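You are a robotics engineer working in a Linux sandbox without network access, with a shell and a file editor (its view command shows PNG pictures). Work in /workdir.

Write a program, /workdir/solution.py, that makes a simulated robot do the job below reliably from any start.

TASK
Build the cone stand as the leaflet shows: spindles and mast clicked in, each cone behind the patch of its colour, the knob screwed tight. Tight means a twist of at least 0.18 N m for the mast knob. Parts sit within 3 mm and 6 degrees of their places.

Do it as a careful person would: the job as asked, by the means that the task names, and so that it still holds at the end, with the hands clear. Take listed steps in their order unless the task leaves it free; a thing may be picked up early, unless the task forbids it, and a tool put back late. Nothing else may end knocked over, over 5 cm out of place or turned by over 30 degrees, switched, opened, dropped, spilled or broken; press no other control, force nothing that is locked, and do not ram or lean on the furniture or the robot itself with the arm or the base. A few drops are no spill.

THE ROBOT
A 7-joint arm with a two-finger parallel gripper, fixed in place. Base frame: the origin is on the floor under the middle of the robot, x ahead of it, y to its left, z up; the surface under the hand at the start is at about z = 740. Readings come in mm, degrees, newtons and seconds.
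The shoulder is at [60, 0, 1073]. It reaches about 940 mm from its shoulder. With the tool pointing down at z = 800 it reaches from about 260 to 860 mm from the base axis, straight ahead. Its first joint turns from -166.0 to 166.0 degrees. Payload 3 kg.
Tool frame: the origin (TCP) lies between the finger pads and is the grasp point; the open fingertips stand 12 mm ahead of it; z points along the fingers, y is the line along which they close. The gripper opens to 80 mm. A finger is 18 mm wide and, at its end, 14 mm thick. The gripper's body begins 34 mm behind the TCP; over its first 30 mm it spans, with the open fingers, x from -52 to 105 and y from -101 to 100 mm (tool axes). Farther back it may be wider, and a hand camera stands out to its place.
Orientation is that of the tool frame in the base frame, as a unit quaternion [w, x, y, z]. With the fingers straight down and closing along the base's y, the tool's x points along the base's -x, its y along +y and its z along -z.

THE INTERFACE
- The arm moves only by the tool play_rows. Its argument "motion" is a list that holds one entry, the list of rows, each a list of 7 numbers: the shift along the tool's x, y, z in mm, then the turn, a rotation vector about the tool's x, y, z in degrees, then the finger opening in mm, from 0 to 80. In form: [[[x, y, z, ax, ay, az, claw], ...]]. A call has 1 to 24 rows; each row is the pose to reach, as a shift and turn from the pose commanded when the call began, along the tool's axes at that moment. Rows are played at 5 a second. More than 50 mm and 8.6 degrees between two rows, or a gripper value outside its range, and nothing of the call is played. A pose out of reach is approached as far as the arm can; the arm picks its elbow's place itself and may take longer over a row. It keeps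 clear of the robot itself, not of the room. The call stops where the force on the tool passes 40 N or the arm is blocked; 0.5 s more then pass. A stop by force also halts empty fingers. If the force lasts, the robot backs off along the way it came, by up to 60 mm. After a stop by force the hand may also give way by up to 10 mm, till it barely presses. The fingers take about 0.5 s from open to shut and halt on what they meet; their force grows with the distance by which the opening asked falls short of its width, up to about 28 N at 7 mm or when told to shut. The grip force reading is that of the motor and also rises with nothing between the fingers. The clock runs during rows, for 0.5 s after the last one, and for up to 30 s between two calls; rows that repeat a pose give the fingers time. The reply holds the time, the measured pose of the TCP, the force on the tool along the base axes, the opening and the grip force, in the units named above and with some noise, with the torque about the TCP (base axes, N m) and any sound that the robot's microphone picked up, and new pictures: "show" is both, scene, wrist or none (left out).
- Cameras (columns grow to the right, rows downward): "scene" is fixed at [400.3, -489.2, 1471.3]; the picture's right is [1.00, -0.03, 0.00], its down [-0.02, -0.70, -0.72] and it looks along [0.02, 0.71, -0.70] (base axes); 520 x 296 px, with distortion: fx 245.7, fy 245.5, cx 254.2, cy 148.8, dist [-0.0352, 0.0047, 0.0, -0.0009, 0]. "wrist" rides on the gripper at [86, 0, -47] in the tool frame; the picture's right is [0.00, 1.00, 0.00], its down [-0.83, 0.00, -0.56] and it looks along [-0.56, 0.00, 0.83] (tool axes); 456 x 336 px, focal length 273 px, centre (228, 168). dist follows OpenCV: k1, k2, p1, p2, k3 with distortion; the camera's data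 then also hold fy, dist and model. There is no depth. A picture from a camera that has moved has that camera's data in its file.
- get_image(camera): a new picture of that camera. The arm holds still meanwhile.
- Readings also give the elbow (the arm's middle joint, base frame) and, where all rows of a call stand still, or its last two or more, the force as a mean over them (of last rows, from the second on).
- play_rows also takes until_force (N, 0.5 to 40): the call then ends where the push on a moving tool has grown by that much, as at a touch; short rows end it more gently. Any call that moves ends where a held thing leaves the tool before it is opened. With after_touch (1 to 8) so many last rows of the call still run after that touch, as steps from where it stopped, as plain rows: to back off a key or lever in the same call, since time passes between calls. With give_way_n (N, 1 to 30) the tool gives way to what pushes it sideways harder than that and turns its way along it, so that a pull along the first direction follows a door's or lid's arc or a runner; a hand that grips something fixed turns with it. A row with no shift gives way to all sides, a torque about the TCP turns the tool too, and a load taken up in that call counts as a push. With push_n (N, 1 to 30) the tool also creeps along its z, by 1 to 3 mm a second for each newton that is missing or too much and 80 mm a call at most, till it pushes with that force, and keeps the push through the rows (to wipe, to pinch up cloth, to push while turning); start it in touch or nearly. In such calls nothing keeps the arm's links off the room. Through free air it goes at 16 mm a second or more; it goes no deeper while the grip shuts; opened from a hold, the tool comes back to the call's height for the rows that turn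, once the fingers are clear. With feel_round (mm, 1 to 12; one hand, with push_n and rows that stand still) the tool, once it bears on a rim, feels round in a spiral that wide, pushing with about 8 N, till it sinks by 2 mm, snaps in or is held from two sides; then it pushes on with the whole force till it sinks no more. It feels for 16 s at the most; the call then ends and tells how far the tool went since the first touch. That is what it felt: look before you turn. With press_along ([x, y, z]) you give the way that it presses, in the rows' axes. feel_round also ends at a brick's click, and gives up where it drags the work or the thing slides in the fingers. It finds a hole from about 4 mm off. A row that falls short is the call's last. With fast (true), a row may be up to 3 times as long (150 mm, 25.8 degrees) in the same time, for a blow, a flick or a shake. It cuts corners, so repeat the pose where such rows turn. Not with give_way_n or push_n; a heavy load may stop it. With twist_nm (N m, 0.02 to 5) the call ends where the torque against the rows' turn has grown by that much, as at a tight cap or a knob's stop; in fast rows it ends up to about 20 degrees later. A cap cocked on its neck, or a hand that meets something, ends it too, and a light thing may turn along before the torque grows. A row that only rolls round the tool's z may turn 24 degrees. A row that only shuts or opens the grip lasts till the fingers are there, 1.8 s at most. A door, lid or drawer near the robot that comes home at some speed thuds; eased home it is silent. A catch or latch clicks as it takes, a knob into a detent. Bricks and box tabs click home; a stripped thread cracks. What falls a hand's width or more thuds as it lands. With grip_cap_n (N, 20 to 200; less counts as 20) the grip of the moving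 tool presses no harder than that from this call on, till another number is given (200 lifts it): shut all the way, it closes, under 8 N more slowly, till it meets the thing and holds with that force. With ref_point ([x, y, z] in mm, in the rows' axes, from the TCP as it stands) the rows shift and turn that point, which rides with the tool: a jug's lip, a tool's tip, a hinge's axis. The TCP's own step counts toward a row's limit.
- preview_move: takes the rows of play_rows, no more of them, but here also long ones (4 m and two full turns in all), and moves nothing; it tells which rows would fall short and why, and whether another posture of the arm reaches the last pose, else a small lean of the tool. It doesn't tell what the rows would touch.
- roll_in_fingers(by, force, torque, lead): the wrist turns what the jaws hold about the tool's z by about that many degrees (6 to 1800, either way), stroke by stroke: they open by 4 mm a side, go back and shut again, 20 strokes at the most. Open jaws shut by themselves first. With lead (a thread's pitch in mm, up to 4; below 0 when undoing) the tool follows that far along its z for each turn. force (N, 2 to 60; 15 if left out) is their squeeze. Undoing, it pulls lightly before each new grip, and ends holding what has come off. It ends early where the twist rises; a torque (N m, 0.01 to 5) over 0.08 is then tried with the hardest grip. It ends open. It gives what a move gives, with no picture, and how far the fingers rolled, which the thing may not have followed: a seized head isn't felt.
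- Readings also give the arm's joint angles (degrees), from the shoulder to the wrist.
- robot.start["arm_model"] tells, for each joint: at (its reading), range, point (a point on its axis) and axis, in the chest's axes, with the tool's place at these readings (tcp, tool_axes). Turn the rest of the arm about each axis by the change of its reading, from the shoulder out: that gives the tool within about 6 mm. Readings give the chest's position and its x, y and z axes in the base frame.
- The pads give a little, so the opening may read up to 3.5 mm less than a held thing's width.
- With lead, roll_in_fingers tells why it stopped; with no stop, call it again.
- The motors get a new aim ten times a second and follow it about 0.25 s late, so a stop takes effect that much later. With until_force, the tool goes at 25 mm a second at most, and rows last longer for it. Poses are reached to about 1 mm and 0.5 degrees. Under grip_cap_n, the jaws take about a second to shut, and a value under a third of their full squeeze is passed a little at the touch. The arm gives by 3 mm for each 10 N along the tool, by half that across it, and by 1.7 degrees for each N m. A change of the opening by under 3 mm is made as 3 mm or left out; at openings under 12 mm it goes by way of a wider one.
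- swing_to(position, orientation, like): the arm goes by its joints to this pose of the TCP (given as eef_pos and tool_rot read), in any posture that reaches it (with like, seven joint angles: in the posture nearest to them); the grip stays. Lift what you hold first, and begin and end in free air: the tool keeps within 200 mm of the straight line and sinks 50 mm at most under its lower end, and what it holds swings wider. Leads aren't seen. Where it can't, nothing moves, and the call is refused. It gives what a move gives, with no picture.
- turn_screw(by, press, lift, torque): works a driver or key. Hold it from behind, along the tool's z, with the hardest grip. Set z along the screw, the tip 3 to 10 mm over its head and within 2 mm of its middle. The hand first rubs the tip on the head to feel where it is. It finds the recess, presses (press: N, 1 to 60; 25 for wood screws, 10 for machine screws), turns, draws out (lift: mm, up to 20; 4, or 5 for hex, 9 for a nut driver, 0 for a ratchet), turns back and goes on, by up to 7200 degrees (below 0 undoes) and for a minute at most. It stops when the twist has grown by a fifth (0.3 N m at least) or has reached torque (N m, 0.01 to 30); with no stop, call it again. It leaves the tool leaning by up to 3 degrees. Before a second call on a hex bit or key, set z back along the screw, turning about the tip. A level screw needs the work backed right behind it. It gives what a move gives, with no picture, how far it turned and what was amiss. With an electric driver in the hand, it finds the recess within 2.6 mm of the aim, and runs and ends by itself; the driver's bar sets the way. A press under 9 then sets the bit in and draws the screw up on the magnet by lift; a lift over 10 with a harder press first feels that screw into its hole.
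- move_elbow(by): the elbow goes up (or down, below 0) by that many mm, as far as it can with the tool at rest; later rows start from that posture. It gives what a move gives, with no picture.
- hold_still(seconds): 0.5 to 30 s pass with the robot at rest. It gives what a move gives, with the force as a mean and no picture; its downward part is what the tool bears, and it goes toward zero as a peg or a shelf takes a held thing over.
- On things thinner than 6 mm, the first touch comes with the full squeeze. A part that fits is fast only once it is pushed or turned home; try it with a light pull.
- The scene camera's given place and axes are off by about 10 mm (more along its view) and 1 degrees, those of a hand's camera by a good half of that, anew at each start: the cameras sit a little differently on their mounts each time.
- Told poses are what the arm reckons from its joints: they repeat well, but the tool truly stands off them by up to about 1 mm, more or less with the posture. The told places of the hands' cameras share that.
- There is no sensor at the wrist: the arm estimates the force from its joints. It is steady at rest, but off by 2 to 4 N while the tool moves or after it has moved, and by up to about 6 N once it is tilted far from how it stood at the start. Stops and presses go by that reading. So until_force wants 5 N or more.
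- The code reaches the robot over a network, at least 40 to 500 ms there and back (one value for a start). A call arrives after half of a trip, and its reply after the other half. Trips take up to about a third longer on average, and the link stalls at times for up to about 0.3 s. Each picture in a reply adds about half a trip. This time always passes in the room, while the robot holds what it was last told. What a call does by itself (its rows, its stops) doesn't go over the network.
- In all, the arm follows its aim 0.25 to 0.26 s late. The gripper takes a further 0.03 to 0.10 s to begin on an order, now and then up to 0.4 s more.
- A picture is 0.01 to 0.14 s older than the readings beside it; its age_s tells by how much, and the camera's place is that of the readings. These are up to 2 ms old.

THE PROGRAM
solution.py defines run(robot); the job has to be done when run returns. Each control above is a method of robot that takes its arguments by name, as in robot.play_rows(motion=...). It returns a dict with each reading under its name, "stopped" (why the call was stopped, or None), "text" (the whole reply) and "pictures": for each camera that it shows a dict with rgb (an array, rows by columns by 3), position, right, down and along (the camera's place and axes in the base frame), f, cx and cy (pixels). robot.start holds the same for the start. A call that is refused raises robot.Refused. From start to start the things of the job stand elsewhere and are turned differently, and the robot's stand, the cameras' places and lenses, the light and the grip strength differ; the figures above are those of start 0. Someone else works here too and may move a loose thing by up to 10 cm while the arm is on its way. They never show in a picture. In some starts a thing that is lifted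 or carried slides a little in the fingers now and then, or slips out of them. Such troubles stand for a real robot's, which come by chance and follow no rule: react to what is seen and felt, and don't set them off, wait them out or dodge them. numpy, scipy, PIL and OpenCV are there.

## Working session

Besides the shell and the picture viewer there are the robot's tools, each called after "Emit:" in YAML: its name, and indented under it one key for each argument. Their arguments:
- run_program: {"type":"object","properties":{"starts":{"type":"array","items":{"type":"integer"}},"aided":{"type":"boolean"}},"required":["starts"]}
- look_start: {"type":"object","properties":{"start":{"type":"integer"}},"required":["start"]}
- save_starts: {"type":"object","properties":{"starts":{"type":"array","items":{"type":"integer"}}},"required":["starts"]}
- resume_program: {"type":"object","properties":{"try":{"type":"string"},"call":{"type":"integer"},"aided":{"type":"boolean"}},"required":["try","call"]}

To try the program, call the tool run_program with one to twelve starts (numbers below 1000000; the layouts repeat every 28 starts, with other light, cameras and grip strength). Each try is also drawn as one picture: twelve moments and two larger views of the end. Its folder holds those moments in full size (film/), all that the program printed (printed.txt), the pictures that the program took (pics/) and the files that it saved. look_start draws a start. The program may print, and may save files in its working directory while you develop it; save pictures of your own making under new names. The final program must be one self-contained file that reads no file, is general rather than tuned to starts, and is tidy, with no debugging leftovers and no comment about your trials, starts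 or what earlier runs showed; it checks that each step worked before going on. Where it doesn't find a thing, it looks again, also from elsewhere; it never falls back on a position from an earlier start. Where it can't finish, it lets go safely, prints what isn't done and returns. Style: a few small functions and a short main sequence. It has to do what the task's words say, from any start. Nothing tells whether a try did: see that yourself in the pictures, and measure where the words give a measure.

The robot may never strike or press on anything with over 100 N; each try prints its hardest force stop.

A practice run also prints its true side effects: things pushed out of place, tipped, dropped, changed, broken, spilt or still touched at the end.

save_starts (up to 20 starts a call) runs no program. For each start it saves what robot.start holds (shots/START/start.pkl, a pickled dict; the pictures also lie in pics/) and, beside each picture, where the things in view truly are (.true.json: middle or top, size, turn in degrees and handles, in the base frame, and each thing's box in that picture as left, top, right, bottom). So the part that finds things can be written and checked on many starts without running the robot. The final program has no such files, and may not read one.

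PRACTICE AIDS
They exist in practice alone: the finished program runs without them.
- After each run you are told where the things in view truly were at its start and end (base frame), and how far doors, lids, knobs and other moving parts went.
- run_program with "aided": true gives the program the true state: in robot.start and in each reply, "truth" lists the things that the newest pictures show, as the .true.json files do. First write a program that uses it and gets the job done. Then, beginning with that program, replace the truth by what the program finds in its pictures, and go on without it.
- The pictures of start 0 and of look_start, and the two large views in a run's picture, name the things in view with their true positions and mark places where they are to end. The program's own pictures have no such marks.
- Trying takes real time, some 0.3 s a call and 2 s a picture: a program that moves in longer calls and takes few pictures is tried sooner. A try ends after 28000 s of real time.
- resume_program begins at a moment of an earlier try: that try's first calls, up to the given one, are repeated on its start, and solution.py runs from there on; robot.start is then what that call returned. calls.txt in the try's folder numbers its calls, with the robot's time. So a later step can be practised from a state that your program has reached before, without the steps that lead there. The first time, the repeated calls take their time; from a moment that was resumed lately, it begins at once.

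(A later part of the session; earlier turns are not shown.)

```bash
cd /workdir && sed -n 25,75p src/d_scene.py; cat src/e_arm.py
```

```text
def is_fallen_rod(thing):
    return bool(thing.kind.stand) and tilt_of(thing.pose) > 20


def turned_about_middle(thing, turn):
    return frame(thing.middle, turn) @ frame(-thing.middle) @ thing.pose


class Scene:
    """What is known to be on the table."""

    def __init__(self):
        self.camera = Camera()
        self.base, self.table = None, TABLE
        self.boards, self.fixed, self.loose = [], [], []
        self.mounted = []  # pairs of a part and its pose on the base
        self.missing = []  # the kind of each part that has yet to be found
        self.refuted = []  # parts that seemed to be there, but that the fingers did not get
        self.shunned = []  # poses of the tool at which something went wrong

    def things(self, without=None):
        """Everything that stands higher than the boards."""
        for part, seat in self.mounted:
            part.pose = self.base.pose @ seat
        everything = [self.base, *self.fixed, *self.loose, *(part for part, _ in self.mounted)]
        return [thing for thing in everything if thing is not None and thing is not without]

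    def ground(self, points, margin=0):
        """The height of the table, the board or the base's plate under points."""
        heights = np.full(points.shape[:-1], self.table)
        for slab in (*self.boards, self.base) if self.base else ():
            s, local = slab.solids[0], abs(to_local(slab.pose, points))
            heights[(local[..., 0] < s.a + margin) & (local[..., 1] < s.b + margin)] = self.table + s.high
        return heights

    def find_base(self, views, centre, radius, mount=(0,) * 6):
        """Finds the plate by its outline, and by its patches which way round it stands."""
        plate, error = replace(BASE, solids=(PLATE,), marks=(), repeat=180), self.camera.error
        patches = [(patch.x, patch.y, patch.high) for patch in PATCHES]
        for _, pose in Tally(views, 'white', centre, radius).guesses(PLATE, [frame(self.table * UP)], 3):
            base = Thing(plate, pose)
            fit(base, views, self.things(self.base), BASE_DOUBT, (20, 14, 10, 7, 5), mount=mount)
            ways = base.pose, base.pose @ spin(180)
            base = Thing(BASE, min(ways, key=lambda way: colours_at(views, to_world(way, patches)).min(1).mean()))
            if fit(base, views, self.things(self.base), BASE_DOUBT, (5, 3, 2, 2), mount=mount) > .4:
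                self.base = base
                return True
            self.camera.error = error
        return False

    def learn_colours(self, views):


# ---------------------------------------------------------------- moving

REACH = 712


def wrist_of(pose):
    """About where the arm's wrist is for a pose of the tool: behind it, and off its axis towards the shoulder."""
    axis, behind = pose[:3, 2], pose[:3, 3] - 207 * pose[:3, 2]
    aside = SHOULDER - behind - (SHOULDER - behind) @ axis * axis
    return behind + 88 * aside / length(aside)


def stretch(pose):
    return length(wrist_of(pose) - SHOULDER)


def polar(pose):
    """A pose of the tool as the arm has it: radius, bearing, height, roll, lean sideways and lean inwards."""
    azimuth = bearing(pose[:3, 3])
    local = spin(-azimuth) @ frame(SHOULDER * (-1, -1, 0)) @ pose
    axis = np.cross(-UP, local[:3, 2])
    lean = axis / (length(axis) + 1e-9) * (180 - tilt_of(local))
    roll = (heading((frame(turn=-lean) @ local)[:3, 1]) + 45) % 360 - 135
    return np.array([local[0, 3], azimuth, local[2, 3], roll, lean[0], lean[1]])


def from_polar(radius, azimuth, height, roll=0, sideways=0, inwards=0):
    return (frame(SHOULDER * (1, 1, 0), (0, 0, azimuth)) @ frame((radius, 0, height), (sideways, inwards, 0))
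            @ hand_pose((0, 0, 0), roll))


def within_reach(pose):
    """The pose, drawn in towards the robot as far as the arm needs."""
    values = polar(pose)
    while stretch(pose) > REACH + 2 and values[0] > 300:
        values[0] -= 2
        pose = from_polar(*values)
    return pose


def row(start, end):
    """The shift and the turn from one pose to another, along the first one's axes."""
    step = np.linalg.inv(start) @ end
    return np.r_[step[:3, 3], Rotation.from_matrix(step[:3, :3]).as_rotvec(degrees=True)]


def apart(one, other):
    """How far two poses differ, with a degree counted as 2 mm."""
    return length(row(one, other) * (1, 1, 1, 2, 2, 2))


def way(start, end, stride=44):
    """Poses that lead round the robot from start to end, each a row's step from the last."""
    first, last = polar(start), polar(end)
    rough = [from_polar(*values) for values in np.linspace(first, last, 7)]
    steps = np.array([row(a, b) for a, b in zip(rough, rough[1:])])
    count = 1 + int(6 * max(length(steps[:, :3]).max(), 6 * length(steps[:, 3:]).max()) / stride)
    return [from_polar(*values) for values in np.linspace(first, last, count + 1)[1:]]


class Arm:
    """The arm with its hand and its camera, and what the hand holds."""

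    def __init__(self, robot, camera):
        self.robot, self.camera = robot, camera
        self.opening, self.clicked, self.cramped = 80, False, False
        self.held, self.in_hand, self.origin = None, None, None  # the part, its pose in the tool's frame and where it lay
        self.take(robot.start)

    def take(self, reply):
        """Takes in the readings of a reply, and notices if the held part has gone."""
        self.reply, self.gap, self.stopped = reply, reply['finger_gap'], reply['stopped']
        self.pose = frame(reply['eef_pos'])
        self.pose[:3, :3] = Rotation.from_quat(np.roll(reply['tool_rot'], -1)).as_matrix()
        self.clicked |= 'snap' in str(reply.get('heard'))
        if self.held:
            part = self.held
            part.pose = self.pose @ self.in_hand
            if self.gap < part.kind.width / 2 or 'left the tool' in str(self.stopped):
                self.held = None
                raise Lost(part)

    def play(self, poses, **options):
        rows = [[*map(float, row(self.pose, pose)), float(self.opening)] for pose in poses]
        try:
            reply = self.robot.play_rows(motion=[rows], **options)
        except self.robot.Refused as refusal:
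            raise Trouble(f'a move was refused ({refusal})')
        self.take(reply)

    def go(self, target):
        """Moves through free air, gently if it carries something."""
        for attempt in range(7):
            if apart(self.pose, target) < (5 if attempt else 1):
                return
            poses = way(self.pose, target, 26 if self.held else 44)[:23]
            self.play(poses + poses[-1:])
            if self.stopped:
                raise Trouble('the arm has met something')
        self.cramped = True
        raise Trouble('the arm does not get there')

    def settle(self, target, tip=(0, 0, 0)):
        """Takes out the last error at a point that rides with the tool."""
        for _ in range(3):
            if length(to_world(self.pose, tip) - to_world(target, tip)) > .35:
                self.play([target] * 2)

    def feel(self, target, force=7):
        """Moves slowly to a pose; tells whether the hand met something on the way."""
        stride = max(1.5, length(row(self.pose, target)[:3]) / 20)
        self.play(way(self.pose, target, stride)[:23] + [target], until_force=force)
        return bool(self.stopped)

    def push(self, force, **options):
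        """Pushes straight down, then eases off."""
        self.play([self.pose] * 10, push_n=force, press_along=[float(-v) for v in self.pose[2, :3]], **options)
        self.play([raised(self.pose, .3 * max(0, self.reply['wrist_force'][2] - 2))] * 2)

    def rise(self, height):
        self.go(within_reach(raised(self.pose, height)))

    def tend_posture(self):
        """Brings the elbow back up if it has swung aside, and unwinds the arm if shoulder or wrist has turned over."""
        if 30 < abs(self.reply['joint angles'][2]) < 90:
            self.take(self.robot.move_elbow(by=150))
        _, _, shoulder, _, forearm, wrist, _ = self.reply['joint angles']
        if self.cramped or abs(shoulder) > 90 or abs(forearm) > 90 and wrist < 0:
            self.unwind()

    def unwind(self):
        """Swings the arm back into its usual posture, high above the table."""
        self.play(way(self.pose, within_reach(raised(self.pose, max(0, 1100 - self.pose[2, 3]))), 26)[:24])
        azimuth, self.cramped = float(bearing(self.pose[:3, 3])), False
        for radius, height in ((600, 1150), (500, 1250), (700, 1200)) if self.pose[2, 3] > 1000 else ():
            pose = from_polar(radius, azimuth, height, 45)
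            turn = np.roll(Rotation.from_matrix(pose[:3, :3]).as_quat(), 1)
            with suppress(self.robot.Refused):
                return self.take(self.robot.swing_to(position=pose[:3, 3].tolist(), orientation=turn.tolist(),
                                                     like=[azimuth, 10, 0, 100, 0, 70, -45]))

    def open(self, opening):
        self.opening = min(80, opening)
        self.play([self.pose] * 2)

    def look(self):
        """Takes a picture, and measures the held part in it."""
        self.play([self.pose] * 2, show='wrist')
        view = View(self.reply['pictures']['wrist'], self.camera, self.pose, self.gap)
        if self.held:
            self.measure_held(view)
            view.blinds.append(np.concatenate([self.held.points() + 1.5 * side * self.pose[:3, 1] for side in (-1, 1)]))
        return view

    def measure_held(self, view):
        """Fits the held part anew if the view clearly shows that it has slid or swung between the fingers."""
        part, down = self.held, -self.pose[2, :3] * (1, 0, 1)
        best = .15 + fit(Thing(part.kind, part.pose), [view], [], (.7, .4, .7, .3, .5, .3), (4, 3, 2), axes=self.pose)
        if best > .85 or len(outline(part, view, [])[0]) < 30:
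            return
        slips = [(slide, 0) for slide in (0, 4, 8, 12, 16)]
        slips += [(0, swing) for swing in (-8, 8, -16, 16, *range(-90, -20, 10), *range(30, 100, 10))]
        start = self.in_hand
        for slide, swing in slips:
            seen = Thing(part.kind, self.pose @ frame(slide * down, (0, swing, 0)) @ start)
            quality = fit(seen, [view], [], (1.5, .4, 1.5, .7, 3, 1), (8, 5, 3, 2), axes=self.pose) - abs(swing) / 400
            if quality > max(best, .58):
                best, part.pose, self.in_hand = quality, seen.pose, np.linalg.inv(self.pose) @ seen.pose
```

```bash
cd /workdir && cat src/f_plan.py src/g_look.py
```

```text
# ---------------------------------------------------------------- planning

RISE = 45   # how far the hand keeps back from a part, and lifts it to draw it out of its stand
PLAY = 12   # how much wider than a part the fingers open
HOVER = 20  # how far above its entry a part is looked at
TIP = 1.5   # how far the fingertips stay above the ground
THIN = 6    # with a shorter strip of a part between the pads, the fingertips go right down to the ground

# start, end: the part's poses; hold: the tool in the part's frame; drop: how far above the end the part is let go;
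# twist: how far the fingers turn the part about the vertical as they close
Grasp = namedtuple('Grasp', 'cost part start hold end drop twist', defaults=(np.inf, None, None, None, None, 0, 0))


def cheapest(grasps):
    return min(grasps, key=lambda grasp: grasp.cost, default=Grasp())


class Room:
    """The space that the things leave free."""

    def __init__(self, scene, without=None):
        self.scene = scene
        cloud = np.concatenate([np.zeros((0, 3)), *(thing.points() for thing in scene.things(without))])
        self.cloud = cloud[cloud[:, 2] > scene.ground(cloud, 1) + 1]

    def beside(self, pose, solids):
        """How far solids at a pose stay from the things."""
        points = to_world(pose, skin(solids))
        near = ((self.cloud > points.min(0) - 30) & (self.cloud < points.max(0) + 30)).all(1)
        return distance(solids, to_local(pose, self.cloud[near])).min(initial=30)

    def below(self, pose, solids):
        """How far solids at a pose stay above the ground."""
        points = to_world(pose, skin(solids))
        points = points[points[:, 2] < points[:, 2].min() + PLATE.high]
        return (points[:, 2] - self.scene.ground(points, 3)).min()

    def clearance(self, pose, solids):
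        return min(self.beside(pose, solids), self.below(pose, solids))

    def hand_clearance(self, pose, gap):
        """How far the hand and the wrist stay from everything, but for the fingertips from the ground."""
        body = min(self.clearance(pose, PALM), self.clearance(frame(wrist_of(pose)), WRIST))
        return min(body - 2, self.beside(pose, fingers(gap)))

    def crowding(self, pose, gap):
        """What it costs to have the hand there; infinite if it would touch something."""
        clearance = self.hand_clearance(pose, gap)
        bad_luck = sum(apart(pose, other) < 70 for other in self.scene.shunned)
        return 3 * ramp(clearance, 12, 0) + 2 * bad_luck if clearance > 1.5 else np.inf


def strain(pose, rise):
    """What it costs the arm to take a pose and to rise from it; infinite if it cannot."""
    reach = max(stretch(pose), stretch(raised(pose, rise)))
    if reach > REACH:
        return np.inf
    radius, _, _, roll, sideways, inwards = polar(pose)
    if not -100 < roll < 190 or -inwards > min(47, radius / 13) or tilt_of(pose) < 80:
        return np.inf
    lean = (np.hypot(sideways, inwards) + abs(sideways) / 2 + max(inwards, 0) / 2) / 16
    return 3 * ramp(reach, 680, REACH) + ((roll - 45) / 135) ** 2 + lean


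def variants(kind, pose):
    """A pose in those of its equal ways that leave its y, along which the fingers close, about level."""
    first = 0 if kind.repeat else heading(pose[2, :3])
    turned = [pose @ spin(first + turn) for turn in range(0, 360, kind.repeat or 15)]
    return [pose for pose in turned if abs(pose[2, 1]) < (.25 if kind.repeat else .1)]


def squared(start, hold, twist):
    """How a part lies once fingers that close on it askew have turned it square."""
    spot = to_world(start, hold[:3, 3])
    return frame(spot, twist * UP) @ frame(-spot) @ start


def girth(kind, hold):
    """How far a part reaches to both sides between the fingers."""
    local = to_local(hold, skin(kind.solids))
    return 2 * abs(local[(abs(local[:, 0]) < 13) & (local[:, 2] < 13), 1]).max(initial=kind.width / 2)


def opening_for(part, pose):
    """How wide the fingers open to come down round a part."""
    return girth(part.kind, np.linalg.inv(part.pose) @ pose) + PLAY


def bite(room, kind, start, hold, opening, deeper=0):
    """The tool's pose for a hold with the fingertips kept off the ground, and the strip of the part between the pads."""
    pose, body = start @ hold, kind.solids[0]
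    pose = raised(pose, max(0, TIP - room.below(pose, fingers(kind.width - 1, (opening - kind.width) / 2))))
    x = 0 if body.round else np.clip(hold[0, 3], 2 - body.a, body.a - 2)
    line = to_world(start, np.arange(body.low, body.high, .25)[:, None] * UP + (x, 0, 0))
    return pose, np.sum(distance(PAD, to_local(pose, line + UP * deeper)) < 0) / 4


def picking(room, part, start, hold, twist=0):
    """The grasp that takes a part with a hold, and its cost."""
    kind, square = part.kind, squared(start, hold, twist)
    opening = opening_for(part, square @ hold)
    pose, strip = bite(room, kind, square, hold, opening)
    if strip < THIN:
        _, strip = bite(room, kind, square, hold, opening, TIP)
    if strip < 3.5 or opening > 80 or distance(PALM, to_local(pose, part.points())).min() < 2:
        return Grasp()
    crowding = max(room.crowding(pose @ frame(-back * UP), opening) for back in (0, RISE / 2, RISE))
    lever = length((pose[:3, 3] - to_world(square, UP * kind.solids[0].high / 2))[:2])
    cost = strain(pose, RISE) + crowding + 4 * ramp(strip, 10, 3) + 20 * abs(start[2, 1]) + lever / 20 + abs(twist) / 10
    return Grasp(cost, part, start, np.linalg.inv(square) @ pose, twist=twist)


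def placing(room, taking, ends, mounting, limit=np.inf):
    """The cheapest way to go on from the taking of a part to one of the ends."""
    best, kind, width = Grasp(limit), taking.part.kind, girth(taking.part.kind, taking.hold)
    entry, slack, price = (kind.entry, kind.slack, 1 / 12) if mounting else (0, 42, 1 / 3)
    for end in sorted(ends, key=lambda end: strain(raised(end @ taking.hold, slack), 0)):
        for drop in range(0, slack + 1, 3):
            pose = raised(end @ taking.hold, drop)
            cost = taking.cost + strain(pose, max(0, entry + HOVER - drop)) + drop * price
            if cost < best.cost and room.below(pose, fingers(width, PLAY / 2)) > -.5:
                cost += room.crowding(pose, width + PLAY)
                best = cheapest([best, taking._replace(cost=cost, end=end, drop=drop)])
            elif cost == np.inf and drop == 0 and strain(raised(pose, slack), 0) == np.inf:
                break
    return best if best.cost < limit else Grasp()


def grip_spots(part, mounting):
    """Where a part may be held: a fallen cone anywhere along it, a long part too if it is only to be put elsewhere."""
    kind = part.kind
    if kind.name == CONE.name and tilt_of(part.pose) > 20:
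        return [(0, 0, z) for z in (kind.grip, 60, 40, 24)]
    if mounting or not kind.long:
        return [(0, 0, kind.grip)]
    if kind is BAR:
        return [(x, 0, kind.grip) for x in (-100, -50, 0, 50, 100)]
    return [(0, 0, z) for z in np.linspace(12, kind.grip, 5)]


def plan(scene, part, end, mounting=True, limit=np.inf):
    """The cheapest way to take a part and bring it to a pose; its cost is infinite if there is none under the limit."""
    room, kind, best = Room(scene, part), part.kind, Grasp(limit)
    starts, ends = variants(kind, part.pose), variants(kind, end)
    if kind is SPINDLE and tilt_of(part.pose) > 20:
        starts += variants(kind, end_for_end(kind, part.pose))
    tilts = (0,) if mounting and kind is KNOB else range(-180, 180, 5)
    holds = [hand_pose(spot, 0, tilt) for tilt in tilts for spot in grip_spots(part, mounting)]
    leans = [[180 - max((tilt_of(pose @ hold) for pose in poses[:4]), default=0) for poses in (starts, ends)] for hold in holds]
    for (first, second), hold in sorted(zip(leans, holds), key=lambda entry: sum(entry[0])):
        if first > 65 or second > 100 or (first + second) / 16 > best.cost:
            continue
        taking = Grasp(best.cost - second / 16)
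        for effort, start in sorted(((strain(start @ hold, RISE), start) for start in starts), key=lambda entry: entry[0]):
            if effort < taking.cost:
                taking = cheapest([taking, picking(room, part, start, hold)])
        if taking.part:
            best = cheapest([best, placing(room, taking, ends, mounting, best.cost)])
    return best if best.cost < limit else Grasp()


def spare_places(scene, part, tilt):
    """Free places on the boards where a part could lie at a tilt, the handier ones first."""
    room, kind, options = Room(scene, part), part.kind, []
    rest = resting(kind, tilt, scene.table + BOARD_HEIGHT)
    lies = heading(part.pose[:3, 2 if tilt_of(part.pose) > 45 else 0])
    for board in scene.boards:
        for spot in to_world(board.pose, [(x, y, 0) for x in range(-150, 151, 30) for y in range(-150, 151, 30)]):
            for turn in range(-180, 180, 30) if tilt or kind.repeat else (0,):
                pose = frame(spot * (1, 1, 0), (0, 0, lies + turn)) @ rest
                effort = abs(radius_of(spot) - 600) + .4 * length(spot - part.middle) + .3 * abs(turn)
                if (scene.ground(to_world(pose, skin(kind.solids)[::9]), -8) > scene.table).mean() > .85:
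                    options.append((effort - 8 * min(room.beside(frame(spot), (peg(0, 60, 40),)), 30), pose))
    options.sort(key=lambda option: option[0])
    return (pose for _, pose in options if room.beside(pose, kind.solids) >= 20)


def plan_detour(scene, part, seat):
    """A way to put a part down where the hand can then take it to its seat, or at least nearer to upright."""
    best, home = Grasp(), part.pose
    for tilt in part.kind.lays:
        last_resort = 50 + tilt / 3 if tilt < tilt_of(home) - 20 else np.inf
        for _, pose in zip(range(30), spare_places(scene, part, tilt) if tilt < tilt_of(home) + 30 else ()):
            there = plan(scene, part, pose, mounting=False, limit=best.cost)
            if there.cost < best.cost:
                part.pose = pose
                onward = min(plan(scene, part, seat, limit=best.cost - there.cost).cost, last_resort)
                part.pose = home
                best = cheapest([best, there._replace(cost=there.cost + onward + length((pose - home)[:3, 3]) / 80)])
    return best


def any_taking(room, part, limit=np.inf):
    """The cheapest way to get hold of a part at all, if need be with the fingers askew to it."""
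    best, kind = Grasp(limit), part.kind
    twists = (0, -20, 20, -40, 40, -55, 55) + (() if kind.long else (-70, 70, 90))
    for twist, start, tilt in product(twists, variants(kind, part.pose), range(-180, 180, 10)):
        for hold in (hand_pose(spot, 0, tilt) for spot in grip_spots(part, False)):
            pose = squared(start, hold, twist) @ hold
            if tilt_of(pose) > 115 and abs(twist) / 10 + strain(pose, RISE) < best.cost:
                best = cheapest([best, picking(room, part, start, hold, twist)])
    return best if best.cost < limit else Grasp()


def plan_rescue(scene, part, _):
    """A way to get a part out of a tight spot to a free place."""
    room, kind = Room(scene, part), part.kind
    taking = any_taking(room, part)
    places = (pose for tilt in kind.lays for pose in islice(spare_places(scene, part, tilt), 20))
    ends = (end for pose in places for end in variants(kind, pose))
    return placing(room, taking, ends, False) if taking.part else Grasp()


def landings(room, part, direction):
    """Poses of the shut fingers just behind a part, from which they can push it one way, with their costs."""
    points, across = part.points(), np.cross(UP, direction)
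    for share, yaw, tilt in product((0, -.2, .2, -.35, .35), range(0, 360, 30), range(-45, 46, 15)):
        over = hand_pose(points.mean(0) + share * np.ptp(points @ across) * across, heading(direction) + yaw, tilt)
        over = raised(over, TIP - room.below(over, fingers(0)))
        behind = (frame(-back * direction) @ over for back in range(12, 400, 3))
        pose = next(pose for pose in behind if distance(fingers(0) + PALM, to_local(pose, points)).min() > 3)
        pose = raised(pose, max(0, TIP - room.below(pose, fingers(0))))
        if distance(fingers(0), to_local(frame(12 * direction) @ pose, points)).min() < -1.5:
            yield 5 * abs(share) + pushing(room, pose) + room.crowding(raised(pose, RISE / 2), 0), pose


def pushing(room, pose):
    """What it costs to have the shut fingers at a pose near the ground."""
    return strain(pose, RISE) + room.crowding(pose, 0) if room.below(pose, fingers(0)) > TIP / 2 else np.inf


def plan_push(scene, part):
    """The first and last pose of the shut fingers that push a part to where it can be taken; None if there are none."""
    room, points, least, best = Room(scene, part), part.points(), np.inf, None
    lying = tilt_of(part.pose) > 30 and part.kind is not BAR
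    tight = min(2, room.beside(part.pose, part.solids)) - 2
    for angle in heading(part.pose[:3, 2 if lying else 0]) + np.arange(0, 360, 90 if part.kind.long else 45):
        direction = spin(angle)[:3, 0]
        starts = sorted(landings(room, part, direction), key=lambda entry: entry[0])
        for shift in np.arange(15, 151, 15)[:, None] * direction:
            slide, rise = frame(shift + 4 * direction), (scene.ground(points + shift) - points[:, 2]).max()
            starts = [(cost, pose) for cost, pose in starts if cost < least and pushing(room, slide @ pose) < np.inf]
            moved = Thing(part.kind, frame(shift + rise * UP) @ part.pose)
            if not starts or rise > 4 or room.beside(moved.pose, moved.solids) < tight:
                break
            cost, start = starts[0][0] + length(shift) / 50, starts[0][1]
            cost += any_taking(room, moved, least - cost).cost
            if cost < least:
                least, best = cost, (start, slide @ start)
    return best


# ---------------------------------------------------------------- looking round

def travel(arm, scene, target):
    """Goes across to a pose and down; what it carries, it lifts only where and as far as things are in the way."""
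    room, gap = Room(scene), max(arm.opening, arm.gap)

    def clear(pose):
        return (min(room.hand_clearance(pose, gap), room.below(pose, fingers(gap))) > 12
                and (not arm.held or room.clearance(pose @ arm.in_hand, arm.held.solids) > HOVER - 3))

    def level(pose, height):
        return within_reach(raised(pose, height - pose[2, 3]))

    arm.tend_posture()
    stations, height = [arm.pose, *way(arm.pose, target, 12)], arm.pose[2, 3]
    for here, ahead in zip(stations, stations[1:]):
        needed = height if arm.held else max(height, target[2, 3])
        while needed < 1180 and not (clear(level(here, needed)) and clear(level(ahead, needed))):
            needed += 20
        if needed > height:
            arm.go(level(here, height))
            arm.go(level(here, needed))
            height = needed
    arm.go(level(target, height))
    arm.go(target)


def look_from(arm, scene, poses):
    """Pictures from the poses, each raised as far as the things under it need."""
    views, room = [], Room(scene)
    for pose in poses:
        while room.hand_clearance(within_reach(pose), 80) < 20:
            pose = raised(pose, 15)
        travel(arm, scene, within_reach(pose))
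        views.append(arm.look())
    return views


def sweep(arm, scene, shift=0):
    """Pictures of the whole table round the base, from an outer and an inner arc."""
    azimuths = bearing(scene.base.middle) + shift + np.arange(-50, 51, 20)
    return look_from(arm, scene, [*(from_polar(745, azimuth, 1050, 180, 0, -27) for azimuth in azimuths),
                                  *(from_polar(475, azimuth, 1065, 0, 0, 12) for azimuth in azimuths[::-1])])


def look_round(arm, scene, place, height, rolls=(-60, 20, 100, 180)):
    """Pictures of a place from all sides."""
    radius = np.clip(radius_of(place), 380, 740)
    return look_from(arm, scene, [from_polar(radius, bearing(place), height, roll) for roll in rolls])


def seek_base(arm, scene):
    """Swings the camera over the table, from where the hand is, till the base shows."""
    start, views = bearing(arm.pose[:3, 3]), []
    for turn in (0, 25, 50, -25, -50, 75, 100, -75, 12, 37, -12, -37):
        azimuth = np.clip(start - np.copysign(1, start) * turn, -140, 140)
        views += look_from(arm, scene, [from_polar(665, azimuth, 1090, 180, 0, -27)])
        if scene.find_base(views[-2:], arm.pose[:3, 3], 400, MOUNT_DOUBT):
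            return
    raise Trouble('the base is not in sight')


def survey(arm, scene):
    """Finds the base, sets the camera right by it and finds all else; returns the cone for each slot."""
    seek_base(arm, scene)
    views = sweep(arm, scene) + look_round(arm, scene, scene.base.middle, 1025)
    if not scene.find_base(views, scene.base.middle, 220, MOUNT_DOUBT):
        raise Trouble('the base cannot be measured')
    close = look_round(arm, scene, scene.base.middle, 925, (180, 100, 20, -60))
    fit(scene.base, views + close, [], BASE_DOUBT, (3, 2, 2), mount=MOUNT_DOUBT)
    scene.table = scene.base.pose[2, 3]
    cones = scene.learn_colours(views + close)
    scene.find_boards(views, 650)
    scene.missing = [*cones.values(), MAST, *[HOLDER] * 4, *[SPINDLE] * 4, *[DISH] * 4, BAR, KNOB]
    scene.find_missing(views, scene.base.middle, 650)
    scene.find_leaflet(views, 750)
    return cones


def take_stock(arm, scene, place):
    """Looks again at the things round a place, and farther afield for what is missing."""
    views = look_round(arm, scene, place, 1010)
    for thing in [thing for thing in scene.loose if length((thing.middle - place)[:2]) < 200]:
        if scene.in_sight(thing, views) and not scene.confirm(thing, views, .55):
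            scene.forget(thing)
    if scene.in_sight(scene.base, views) and not scene.confirm(scene.base, views):
        follow_base(arm, scene)
    search(arm, scene, views, place, NEARBY)
    for shift in (10, -5):
        if scene.missing:
            views += sweep(arm, scene, shift)
            search(arm, scene, views, scene.base.middle, 650)


def search(arm, scene, views, centre, radius):
    """Finds missing parts in the views; one that seems to have fallen gets a closer look from all sides."""
    for _ in range(3):
        fallen = [part for part in scene.find_missing(views, centre, radius)
                  if tilt_of(part.pose) > 5 or part.kind.stand and not part.in_stand]
        for part in fallen:
            views += look_round(arm, scene, part.middle, part.points()[:, 2].max() + 160)
            if scene.examine(part, views[-4:]) < .55 or not scene.may_lie(part, 4):
                scene.forget(part)
                scene.refuted += [part] * 2
        if all(part in scene.loose for part in fallen):
            return


def follow_base(arm, scene):
    """Finds the base again, as it may have been moved."""
    views = look_round(arm, scene, scene.base.middle, 1080 if arm.held else 1010)
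    if not scene.confirm(scene.base, views) and not scene.find_base(views, scene.base.middle, 300):
        raise Trouble('the base is not in sight')
```

```bash
cd /workdir && cat src/h_skills.py src/i_main.py; cat tail_dbg.py tail_drop.py; cat evq.sh ed.py
```

```text
# ---------------------------------------------------------------- handling

def pick(arm, scene, grasp):
    """Takes a part, after a last look at it, and lifts it."""
    part, kind = grasp.part, grasp.part.kind
    pose = squared(grasp.start, grasp.hold, grasp.twist) @ grasp.hold
    part.pose, arm.opening = grasp.start, opening_for(part, pose)
    travel(arm, scene, pose @ frame(-RISE * UP))
    views = [arm.look()]
    if (kind is DISH or kind is MAST and tilt_of(part.pose) > 20) and scene.lies_reversed(part, views):
        raise Trouble(f'the {kind.name} lies the other way round')
    if not scene.confirm(part, views):
        raise Lost(part)
    if length((part.pose - grasp.start)[:3, 3]) > 4:
        raise Trouble(f'the {kind.name} has shifted')
    square = squared(part.pose, grasp.hold, grasp.twist)
    pose, strip = bite(Room(scene, part), kind, square, grasp.hold, arm.opening)
    arm.go(pose @ frame(-RISE * UP))
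    if not arm.feel(pose):
        arm.settle(pose)
        if strip < THIN:
            arm.play([raised(pose, -TIP - .5)] * 3)
    elif apart(arm.pose, pose) > 4:
        raise Lost(part)
    arm.open(0)
    least, most = kind.width - min(5, kind.width / 3), girth(kind, grasp.hold) + min(5, kind.width / 3)
    if arm.gap < least or arm.gap > most and not grasp.twist:
        scene.refuted.append(part)
        raise Lost(part)
    scene.take_up(part)
    arm.held, arm.origin, arm.in_hand = part, part.pose, np.linalg.inv(grasp.hold)
    arm.in_hand[:3, 3] += row(arm.pose, square @ grasp.hold)[:3] * (1, 0, 1)
    if arm.feel(raised(arm.pose, RISE), 20):
        raise Trouble(f'the {kind.name} does not come free')
    if tilt_of(arm.origin) > 20:
        arm.look()


def carrying_to(arm, pose, height=0):
    """The pose of the tool that has the held part so high above a pose."""
    return raised(pose, height) @ np.linalg.inv(arm.in_hand)


def let_go(arm):
    arm.held = None
    arm.open(max(arm.gap, arm.opening) + PLAY)
    arm.rise(RISE)


def set_down(arm, scene, pose, drop=0):
    """Puts the held part on a free place."""
    part = arm.held
    travel(arm, scene, carrying_to(arm, pose, RISE))
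    arm.look()
    if apart(arm.pose, carrying_to(arm, pose, RISE)) < 25:
        arm.go(carrying_to(arm, pose, RISE))
    arm.feel(raised(arm.pose, (drop or -2) - RISE), 6)
    scene.loose.append(part)
    let_go(arm)


def push_aside(arm, scene, start, end):
    """Pushes a part along the ground with the shut fingers."""
    arm.open(0)
    travel(arm, scene, raised(start, RISE))
    if not arm.feel(start):
        arm.feel(end, 12)
    arm.rise(RISE)


def draw_base_in(arm, scene):
    """Slides the base a little nearer, by its square boss, if its farthest hole is hard to reach."""
    far = max(to_world(scene.base.pose, [(x, 0, 0) for x in SLOTS]), key=radius_of)
    inwards, points = -spin(bearing(far))[:3, 0], scene.base.points()
    shifts = [shift for shift in (15, 24, 33, 42) if shift < radius_of(far) - 835
              and all(thing.distance(points + shift * inwards).min() > 8 for thing in scene.boards + scene.things(scene.base))]
    if not shifts:
        return
    holds = [scene.base.pose @ hand_pose(UP * BASE.grip, yaw, tilt) for yaw in (0, 180) for tilt in range(-30, 31, 10)]
    pose, arm.opening = min(holds, key=lambda pose: strain(pose, RISE)), BASE.width + PLAY
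    travel(arm, scene, raised(pose, RISE))
    if scene.confirm(scene.base, [arm.look()]) and not arm.feel(pose):
        arm.open(0)
        arm.feel(frame(shifts[-1] * inwards) @ arm.pose, 15)
        scene.base.pose = frame(arm.pose[:3, 3] * (1, 1, 0) - pose[:3, 3] * (1, 1, 0)) @ scene.base.pose
    let_go(arm)
    follow_base(arm, scene)


# ---------------------------------------------------------------- mounting

BESIDE = ((0, 1), (0, -1), (1, 0), (-1, 0), (1, 1), (1, -1), (-1, -1), (-1, 1), (0, 2), (0, -2), (2, 0), (-2, 0))


def hover(arm, scene, grasp, on_base):
    """Brings the held part over its place, with part and base freshly measured; returns the grasp as it then is."""
    kind = arm.held.kind
    for _ in range(5):
        seat = scene.base.pose @ on_base
        end = min(variants(kind, seat), key=lambda end: apart(end, grasp.end))
        if apart(carrying_to(arm, end), grasp.end @ grasp.hold) > 8:
            grasp = placing(Room(scene), grasp._replace(hold=np.linalg.inv(arm.in_hand)), variants(kind, seat), True)
            if grasp.cost == np.inf:
                raise Trouble(f'the {kind.name} cannot be brought to its place as it is held')
            end = grasp.end
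        travel(arm, scene, carrying_to(arm, end, kind.entry + HOVER))
        view = arm.look()
        if scene.in_sight(scene.base, [view]) and not scene.confirm(scene.base, [view]):
            follow_base(arm, scene)
            continue
        end = scene.base.pose @ on_base @ np.linalg.inv(seat) @ end
        if apart(arm.pose, carrying_to(arm, end, kind.entry + HOVER)) < 8:
            return grasp._replace(end=end)
    raise Trouble(f'the {kind.name} does not stay put in the hand')


def lower(arm, seat, drop):
    """Lowers the held part straight towards its seat, till it is there or bears on something."""
    above = carrying_to(arm, seat, arm.held.kind.entry + 5)
    if not arm.feel(above):
        arm.settle(above, arm.in_hand[:3, 3])
        arm.feel(carrying_to(arm, seat, drop or -1))


def insert(arm, seat, drop):
    """Tells whether the held part went in. If it bears, it feels round; a rod would swing, and is tried beside."""
    part, kind = arm.held, arm.held.kind

    def inside():
        return arm.clicked or (part.pose - seat)[2, 3] < (kind.entry - 4 if kind.stand else max(kind.slack + 4, kind.entry / 2))

    arm.go(carrying_to(arm, seat, kind.entry + HOVER))
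    lower(arm, seat, drop)
    if kind.stand and not inside():
        arm.push(16)
    elif not inside():
        arm.push(8, feel_round=3)
    for offset in BESIDE:
        if kind.stand and not inside():
            arm.play([raised(arm.pose, 6)] * 2)
            lower(arm, frame(1.4 * spin(heading(arm.pose[:3, 1]))[:3, :2] @ offset) @ seat, drop)
    return inside()


def screw_tight(arm):
    """Turns the knob till the twist reaches the torque; tells whether it did."""
    arm.held = None
    for _ in range(5):
        arm.take(arm.robot.roll_in_fingers(by=1080, force=15, torque=TIGHT, lead=1))
        if arm.stopped:
            break
    return 'torque' in str(arm.stopped)


def fit_in(arm, scene, grasp, on_base):
    """Puts the held part in its place, makes it fast and lets go; tells whether it is fast."""
    kind, arm.clicked = arm.held.kind, False
    for attempt in range(3):
        if attempt == 2:
            follow_base(arm, scene)
        grasp = hover(arm, scene, grasp, on_base)
        if insert(arm, grasp.end, grasp.drop):
            break
        if arm.feel(raised(arm.pose, HOVER), 10):
            break
    else:
        raise Trouble(f'the {kind.name} does not go in')
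    for force in (16, 25):
        if kind.stand and not arm.clicked and (arm.held.pose - grasp.end)[2, 3] > -4:
            arm.push(force)
    return screw_tight(arm) if kind is KNOB else arm.clicked or not kind.stand


def press_top(arm, scene, part):
    """Presses a standing part down with the shut fingers; tells whether it clicked."""
    top = to_world(part.pose, UP * part.kind.solids[-1].high)
    poses = [hand_pose(top, bearing(top) + yaw, tilt) @ frame(-12.5 * UP)
             for yaw, tilt in [(yaw, 0) for yaw in range(-60, 181, 30)] + [(0, tilt) for tilt in range(5, 46, 5)]]
    room = Room(scene, part)
    pose = min(poses, key=lambda pose: strain(pose, HOVER) + room.crowding(pose, 0))
    arm.open(0)
    travel(arm, scene, raised(pose, HOVER))
    if arm.feel(raised(pose, -7)):
        for force in (20, 30, 30):
            if not arm.clicked:
                arm.push(force)
        if not arm.clicked:
            arm.feel(raised(arm.pose, -12), 30)
    arm.rise(RISE)
    return arm.clicked


def is_seated(arm, scene, part):
    """Whether a look, or else a look from all sides, shows a mounted part at its place."""
    return scene.shows_seated(part, [arm.look()]) or scene.shows_seated(part, look_round(arm, scene, part.middle, 1010))


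def mount(arm, scene, grasp):
    """Takes a part, puts it in its place on the base, makes it fast and checks it."""
    part, on_base = grasp.part, np.linalg.inv(scene.base.pose) @ grasp.end
    pick(arm, scene, grasp)
    try:
        fast = fit_in(arm, scene, grasp, on_base)
    except Lost:
        if length((part.pose - scene.base.pose @ on_base)[:2, 3]) > 15:
            raise
        fast = part.kind is not KNOB and (arm.clicked or not part.kind.stand)
    let_go(arm)
    scene.mounted.append((part, on_base))
    if not is_seated(arm, scene, part):
        raise Lost(part)
    if not fast and not (screw_again(arm, scene, part) if part.kind is KNOB else press_top(arm, scene, part)):
        raise Lost(part)


def screw_again(arm, scene, knob):
    """Takes hold of the knob on its stud and tightens it; tells whether it got tight."""
    poses = [pose @ hand_pose(UP * KNOB.grip, 0) for pose in variants(KNOB, knob.pose)]
    pose, arm.opening = min(poses, key=lambda pose: strain(pose, RISE)), KNOB.width + PLAY
    travel(arm, scene, raised(pose, RISE))
    tight = not arm.feel(raised(pose, 2)) and screw_tight(arm)
    let_go(arm)
    return tight and is_seated(arm, scene, knob)


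# ---------------------------------------------------------------- the job

RETRIES = 12  # how many setbacks and detours a step may take


def leaflet_steps(scene, cones):
    """The leaflet's steps, each a list of parts and their places along the base, the farthest first."""
    slots = sorted(SLOTS, key=lambda x: -radius_of(to_world(scene.base.pose, (x, 0, 0))))
    rows = [[(kind, x) for x in slots] for kind in (SPINDLE, DISH, HOLDER)]
    return [*rows, [(cones[x], x) for x in slots], [(MAST, 0)], [(BAR, 0)], [(KNOB, 0)]]


def choose(scene, planner, step, parts):
    """The first entry of a step that the planner finds a grasp for, and the cheapest such grasp."""
    for kind, x in step:
        seat = scene.base.pose @ frame((x, 0, kind.seat))
        grasp = cheapest(planner(scene, part, seat) for part in parts if part.kind is kind)
        if grasp.cost < np.inf:
            return (kind, x), grasp
    return None, None


def advance(arm, scene, step):
    """Mounts one part of a step, or else puts one to where it can be taken better; first what lies by the base."""
    parts = [part for part in scene.loose if any(part.kind is kind for kind, _ in step)]
    urgent = [part for part in parts if tilt_of(part.pose) > 20 and scene.base.distance(part.middle) < 80]
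    for group, planner in product((urgent, [part for part in parts if part not in urgent]), (plan, plan_detour, plan_rescue)):
        entry, grasp = choose(scene, planner, step, group)
        if grasp and planner is plan:
            mount(arm, scene, grasp)
            return step.remove(entry)
        if grasp:
            pick(arm, scene, grasp)
            set_down(arm, scene, grasp.end, grasp.drop)
            return take_stock(arm, scene, grasp.part.middle)
    dislodge(arm, scene, [part for part in parts if not part.in_stand])


def dislodge(arm, scene, parts):
    """Pushes one of the parts to where it can be taken; if none can be pushed, they are looked for anew."""
    for part in parts:
        push = plan_push(scene, part)
        if push:
            push_aside(arm, scene, *push)
            scene.forget(part)
            return take_stock(arm, scene, arm.pose[:3, 3])
    for part in parts:
        scene.refuted.append(part)
        scene.forget(part)
    raise Trouble('the next part is not to be had')


def free_hand(arm, scene):
    """Puts a held part back where it lay, and draws the hand up."""
    if arm.held:
        set_down(arm, scene, arm.origin)
    else:
        let_go(arm)


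def work_off(arm, scene, step):
    """Mounts the parts of a step; after a setback it frees the hand and takes stock."""
    place = None
    for _ in range(len(step) + RETRIES):
        try:
            if place is not None:
                free_hand(arm, scene)
                take_stock(arm, scene, place)
                place = None
            advance(arm, scene, step)
        except Lost as lost:
            print(f'Setback: {lost}.')
            place = lost.part.middle
            scene.forget(lost.part)
        except Trouble as trouble:
            print(f'Setback: {trouble}.')
            place = (arm.origin if arm.held else arm.pose)[:3, 3]
            scene.shunned.append(arm.pose)
        if not step:
            return
    raise Trouble('too many setbacks')


def inspect(arm, scene):
    """Draws the hand clear, and looks at the finished stand from all sides."""
    views = look_round(arm, scene, scene.base.middle, 1060)
    scene.confirm(scene.base, views)
    for part, _ in scene.mounted:
        if part.kind not in (SPINDLE, DISH, HOLDER) and not scene.shows_seated(part, views):
            raise Trouble(f'a {part.kind.name} does not show at its place')


def run(robot):
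    scene = Scene()
    arm = Arm(robot, scene.camera)
    steps = [[(replace(BASE, name='everything'), 0)]]
    try:
        steps = leaflet_steps(scene, survey(arm, scene))
        if scene.missing:
            take_stock(arm, scene, scene.base.middle)
        draw_base_in(arm, scene)
        for step in steps:
            work_off(arm, scene, step)
        inspect(arm, scene)
        print('The cone stand is built.')
    except (Trouble, robot.Refused) as trouble:
        print(f'Stopped: {trouble}. Not done:', ', '.join(kind.name for step in steps for kind, _ in step) or 'the last check')
        with suppress(Trouble, robot.Refused):
            free_hand(arm, scene)


# ================= development logging =================
import pickle, time, sys, traceback, random
np.set_printoptions(precision=1, suppress=True, linewidth=200)
LOG, EV, G = [], open('ev.txt', 'w'), {'n': 0, 'truth': [], 'tag': 'survey', 'drops': {}}
NM = {'base': 'cone stand base', 'dish': 'cone dish', 'holder': 'cone holder', 'cone': 'overlock cone', 'spindle': 'spindle', 'mast': 'square mast', 'guide bar': 'thread guide bar', 'knob': 'mast knob'}
def ev(*a): print(f"[{G['n']}]", *a, file=EV, flush=True)
def vs(t):
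    T = [x for x in G['truth'] if x['name'] == NM.get(t.kind.name)]
    if not T: return ''
    x = min(T, key=lambda x: length(x['centre'] - t.middle))
    return f"true{x['centre'] - t.middle} T{x['tilt']}" if length(x['centre'] - t.middle) < 120 else ''
def pk(t): return (t.kind.name, t.kind.colour, [tuple(s) for s in t.kind.solids], t.pose, t.in_stand)
_take = Arm.take
def take(self, r):
    G['n'] += 1; G['arm'] = self
    if 'truth' in r and r.get('pictures'): G['truth'] = r['truth']
    if r.get('stopped') or r.get('heard'): ev('   ', str(r.get('stopped')).replace('the force on the tool changed by as much as was asked', 'touch')[:60], r.get('heard') or '', r['eef_pos'], 'F', r['wrist_force'], 'gap', r['finger_gap'])
    _take(self, r)
Arm.take = take
_look = Arm.look
def look(self):
    before = self.in_hand; held0 = pk(self.held) if self.held else None; G['q'] = []
    v = _look(self); r = self.reply; sc = G.get('scene')
    LOG.append(dict(n=G['n'], tag=G['tag'], pic=r['pictures']['wrist'], truth=r.get('truth'), tool=self.pose, gap=self.gap, error=self.camera.error, white=self.camera.white, joints=r['joint angles'], in_hand0=before,
                    things=[pk(t) for t in sc.things()] if sc else [], held=pk(self.held) if self.held else None, boards=[pk(t) for t in sc.boards] if sc else []))
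    if self.held:
        d = self.in_hand @ np.linalg.inv(before)
        ev('  hand', f"#{len(LOG)-1} q{G['q'][0]:.2f}/{max(G['q']):.2f} n{len(G['q'])}", row(frame(), d), 'gap', self.gap, vs(self.held))
    return v
Arm.look = look
_fit = fit
def fit(thing, views, *a, **k):
    m, R = thing.middle, thing.pose; q = _fit(thing, views, *a, **k); who = sys._getframe(1).f_code.co_name
    if who == 'adjust': who = sys._getframe(2).f_code.co_name
    if who == 'measure_held': G['q'].append(q)
    if who in ('shows_seated', 'survey', 'find_base') or who == 'confirm' and (len(views) == 1 or q < .6 or thing.kind is BASE):
        ev(' ', who, thing.kind.name, f'#{len(LOG)-1} q{q:.2f}', thing.middle - m, Rotation.from_matrix(thing.pose[:3, :3] @ R[:3, :3].T).as_rotvec(degrees=True), vs(thing))
    return q
_trace = trace
def trace(rod, views, *a):
    m = rod.middle; q = _trace(rod, views, *a)
    if sys._getframe(2).f_code.co_name == 'confirm': ev('  confirm', rod.kind.name, f'#{len(LOG)-1} q{q:.2f}', rod.middle - m, vs(rod))
    return q
_find = Scene.find
def find(self, kind, views, *a):
    n = len(self.loose); _find(self, kind, views, *a)
    if G['tag'] != 'survey' or kind in self.missing:
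        ev('  find', kind.name, f'#{len(LOG)-1}', [f'{t.middle} T{tilt_of(t.pose):.0f} {vs(t)}' for t in self.loose[n:]], 'MISSING' * (kind in self.missing),
           [(x['centre'], x['tilt']) for x in G['truth'] if x['name'] == NM[kind.name]] if kind in self.missing else '')
Scene.find = find
_examine = Scene.examine
def examine(self, thing, views):
    q = _examine(self, thing, views)
    if sys._getframe(1).f_code.co_name == 'search': ev('  close', thing.kind.name, f'#{len(LOG)-1} q{q:.2f}', thing.middle, f'T{tilt_of(thing.pose):.0f}')
    return q
Scene.examine = examine
_lower = lower
def lower(arm, seat, drop):
    _lower(arm, seat, drop)
    if sys._getframe(1).f_locals.get('offset'): ev('  peck', sys._getframe(1).f_locals['offset'], (arm.held.pose - seat)[2, 3].round(1))
_pick = pick
def pick(arm, scene, g):
    s, p = squared(g.start, g.hold, g.twist) @ g.hold, raised(g.end @ g.hold, g.drop); a, b = polar(s), polar(p); G['tag'] = g.part.kind.name
    ev(f"{g.part.kind.name.upper()} t={arm.reply['t']} at{g.part.middle} T{tilt_of(g.start):.0f}>{tilt_of(g.end):.0f} c{g.cost:.1f} lean{180-tilt_of(s):.0f}/{180-tilt_of(p):.0f} r{a[0]:.0f}/{a[3]:.0f}>{b[0]:.0f}/{b[3]:.0f} s{stretch(s):.0f}/{stretch(p):.0f} d{g.drop:.0f} tw{g.twist} q3={arm.reply['joint angles'][2]}")
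    _pick(arm, scene, g); ev('  gap', arm.gap)
_push = Arm.push
def push(self, force, **k):
    z = self.pose[:3, 3].copy(); _push(self, force, **k); ev('  push', force, k, self.pose[:3, 3] - z, 'F after', self.reply['wrist_force'], 'clicked', self.clicked)
Arm.push = push
_insert = insert
def insert(arm, seat, drop):
    ok = _insert(arm, seat, drop); ev('  in', ok, (arm.held.pose - seat)[:3, 3], arm.reply['wrist_force']); return ok
_push_aside = push_aside
def push_aside(arm, scene, a, b):
    ev('PUSH ASIDE ##', a[:3, 3], b[:3, 3], polar(a)); _push_aside(arm, scene, a, b)
_elbow = Arm.tend_posture
def tend_posture(self):
    q = self.reply['joint angles']; _elbow(self)
    if q != self.reply['joint angles']: ev('  elbow', q, self.reply['joint angles'])
Arm.tend_posture = tend_posture
_init = Scene.__init__
def init(self): _init(self); G['scene'] = self
Scene.__init__ = init
_print = print
def print(*a, **k):
    if 'file' not in k:
        _print(f"[{G['n']}] ##", *a, file=EV, flush=True)
        if a[0].startswith('Setback'): return
    _print(*a, **k)
_run = run
def run(robot):
    G['rng'] = random.Random(str(robot.start['pictures']['wrist']['rgb'].sum()))
    try: _run(robot)
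    finally: pickle.dump(LOG, open('log.pkl', 'wb')); ev('end', G['arm'].reply['t'], round(time.process_time()))


# ---- test rig: lets parts fall on purpose
_hover = hover
def hover(arm, scene, grasp, on_base):
    name = arm.held.kind.name
    if DROPS.get(name, 0) > 0 and not getattr(arm.held, 'again', False) and G['rng'].random() < DROPS[name] and G['drops'].get(name, 0) < MOST.get(name, 1):
        G['drops'][name] = G['drops'].get(name, 0) + 1
        G['share'] = max(0, G['rng'].uniform(-.3, 1))
    try: return _hover(arm, scene, grasp, on_base)
    finally: G.pop('share', None)
_go = Arm.go
def go(self, target):
    if 'share' in G and self.held and length((target - self.pose)[:2, 3]) > 40:
        poses = way(self.pose, target, 26); k = int(G.pop('share') * len(poses))
        while k > 20: self.play(poses[:20]); poses = poses[20:]; k -= 20
        poses = (poses + poses[-1:] * 3)[:k + 2]; part, self.held = self.held, None
        rows = [[*map(float, row(self.pose, p)), 0. if i < k else min(80., part.kind.width + 25.)] for i, p in enumerate(poses)]
        self.take(self.robot.play_rows(motion=[rows])); ev('  FORCED DROP', self.pose[:3, 3])
        self.held = part; self.open(0)
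    _go(self, target)
Arm.go = go
_work_off = work_off
def work_off(arm, scene, step):
    step[:] = [e for e in step if e[1] not in G.setdefault('dead', set()) or e[1] == 0]
    if not step: return
    try: _work_off(arm, scene, step)
    except Trouble as t:
        print('GAVE UP', [(k.name, x) for k, x in step]); G['dead'] |= {x for _, x in step}; scene.missing.clear()
        with suppress(Trouble): free_hand(arm, scene)
        if 0 in G['dead']: raise
#!/bin/bash
# evq.sh run_start [width]: compact story of the drops
python3 - "$@" <<'P'
import sys,re
w=int(sys.argv[2]) if len(sys.argv)>2 else 130; last=None; seen={}; out=[]; on=False
for l in open(f'runs/{sys.argv[1]}/ev.txt'):
    l=re.sub(r' +',' ',l.strip()); l=re.sub(r'MISSING.*','MISSING',l); l=l.replace('Setback: ','').replace('stopped in row','row')
    l=re.sub(r' s\d+/\d+| q3=\S+| t=\S+','',l)
    if re.search(r'##|left the|FORCED|find |close |T[0-9]{2,}>|>[0-9]{2,} c|in False|peck|feel_round|push (20|30)|passed its|blocked',l) and not re.search(r'DISH.* T1?[0-9]>0|is built',l):
        key=re.sub(r'[-\d.#]+','',l)
        if 'MISSING' in l or 'can be brought' in l or 'does not get' in l:
            seen[key]=seen.get(key,0)+1
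            if seen[key]>2: continue
        print(l[:w])
P
def sub(f,a,b,n=1):
    s=open('src/'+f).read(); assert s.count(a)>=1,(f,a); open('src/'+f,'w').write(s.replace(a,b) if n==0 else s.replace(a,b,n))
def block(f,start,end,new):
    s=open('src/'+f).read(); i=s.index(start); j=s.index(end,i+len(start)) if end else len(s); open('src/'+f,'w').write(s[:i]+new+s[j:])
```

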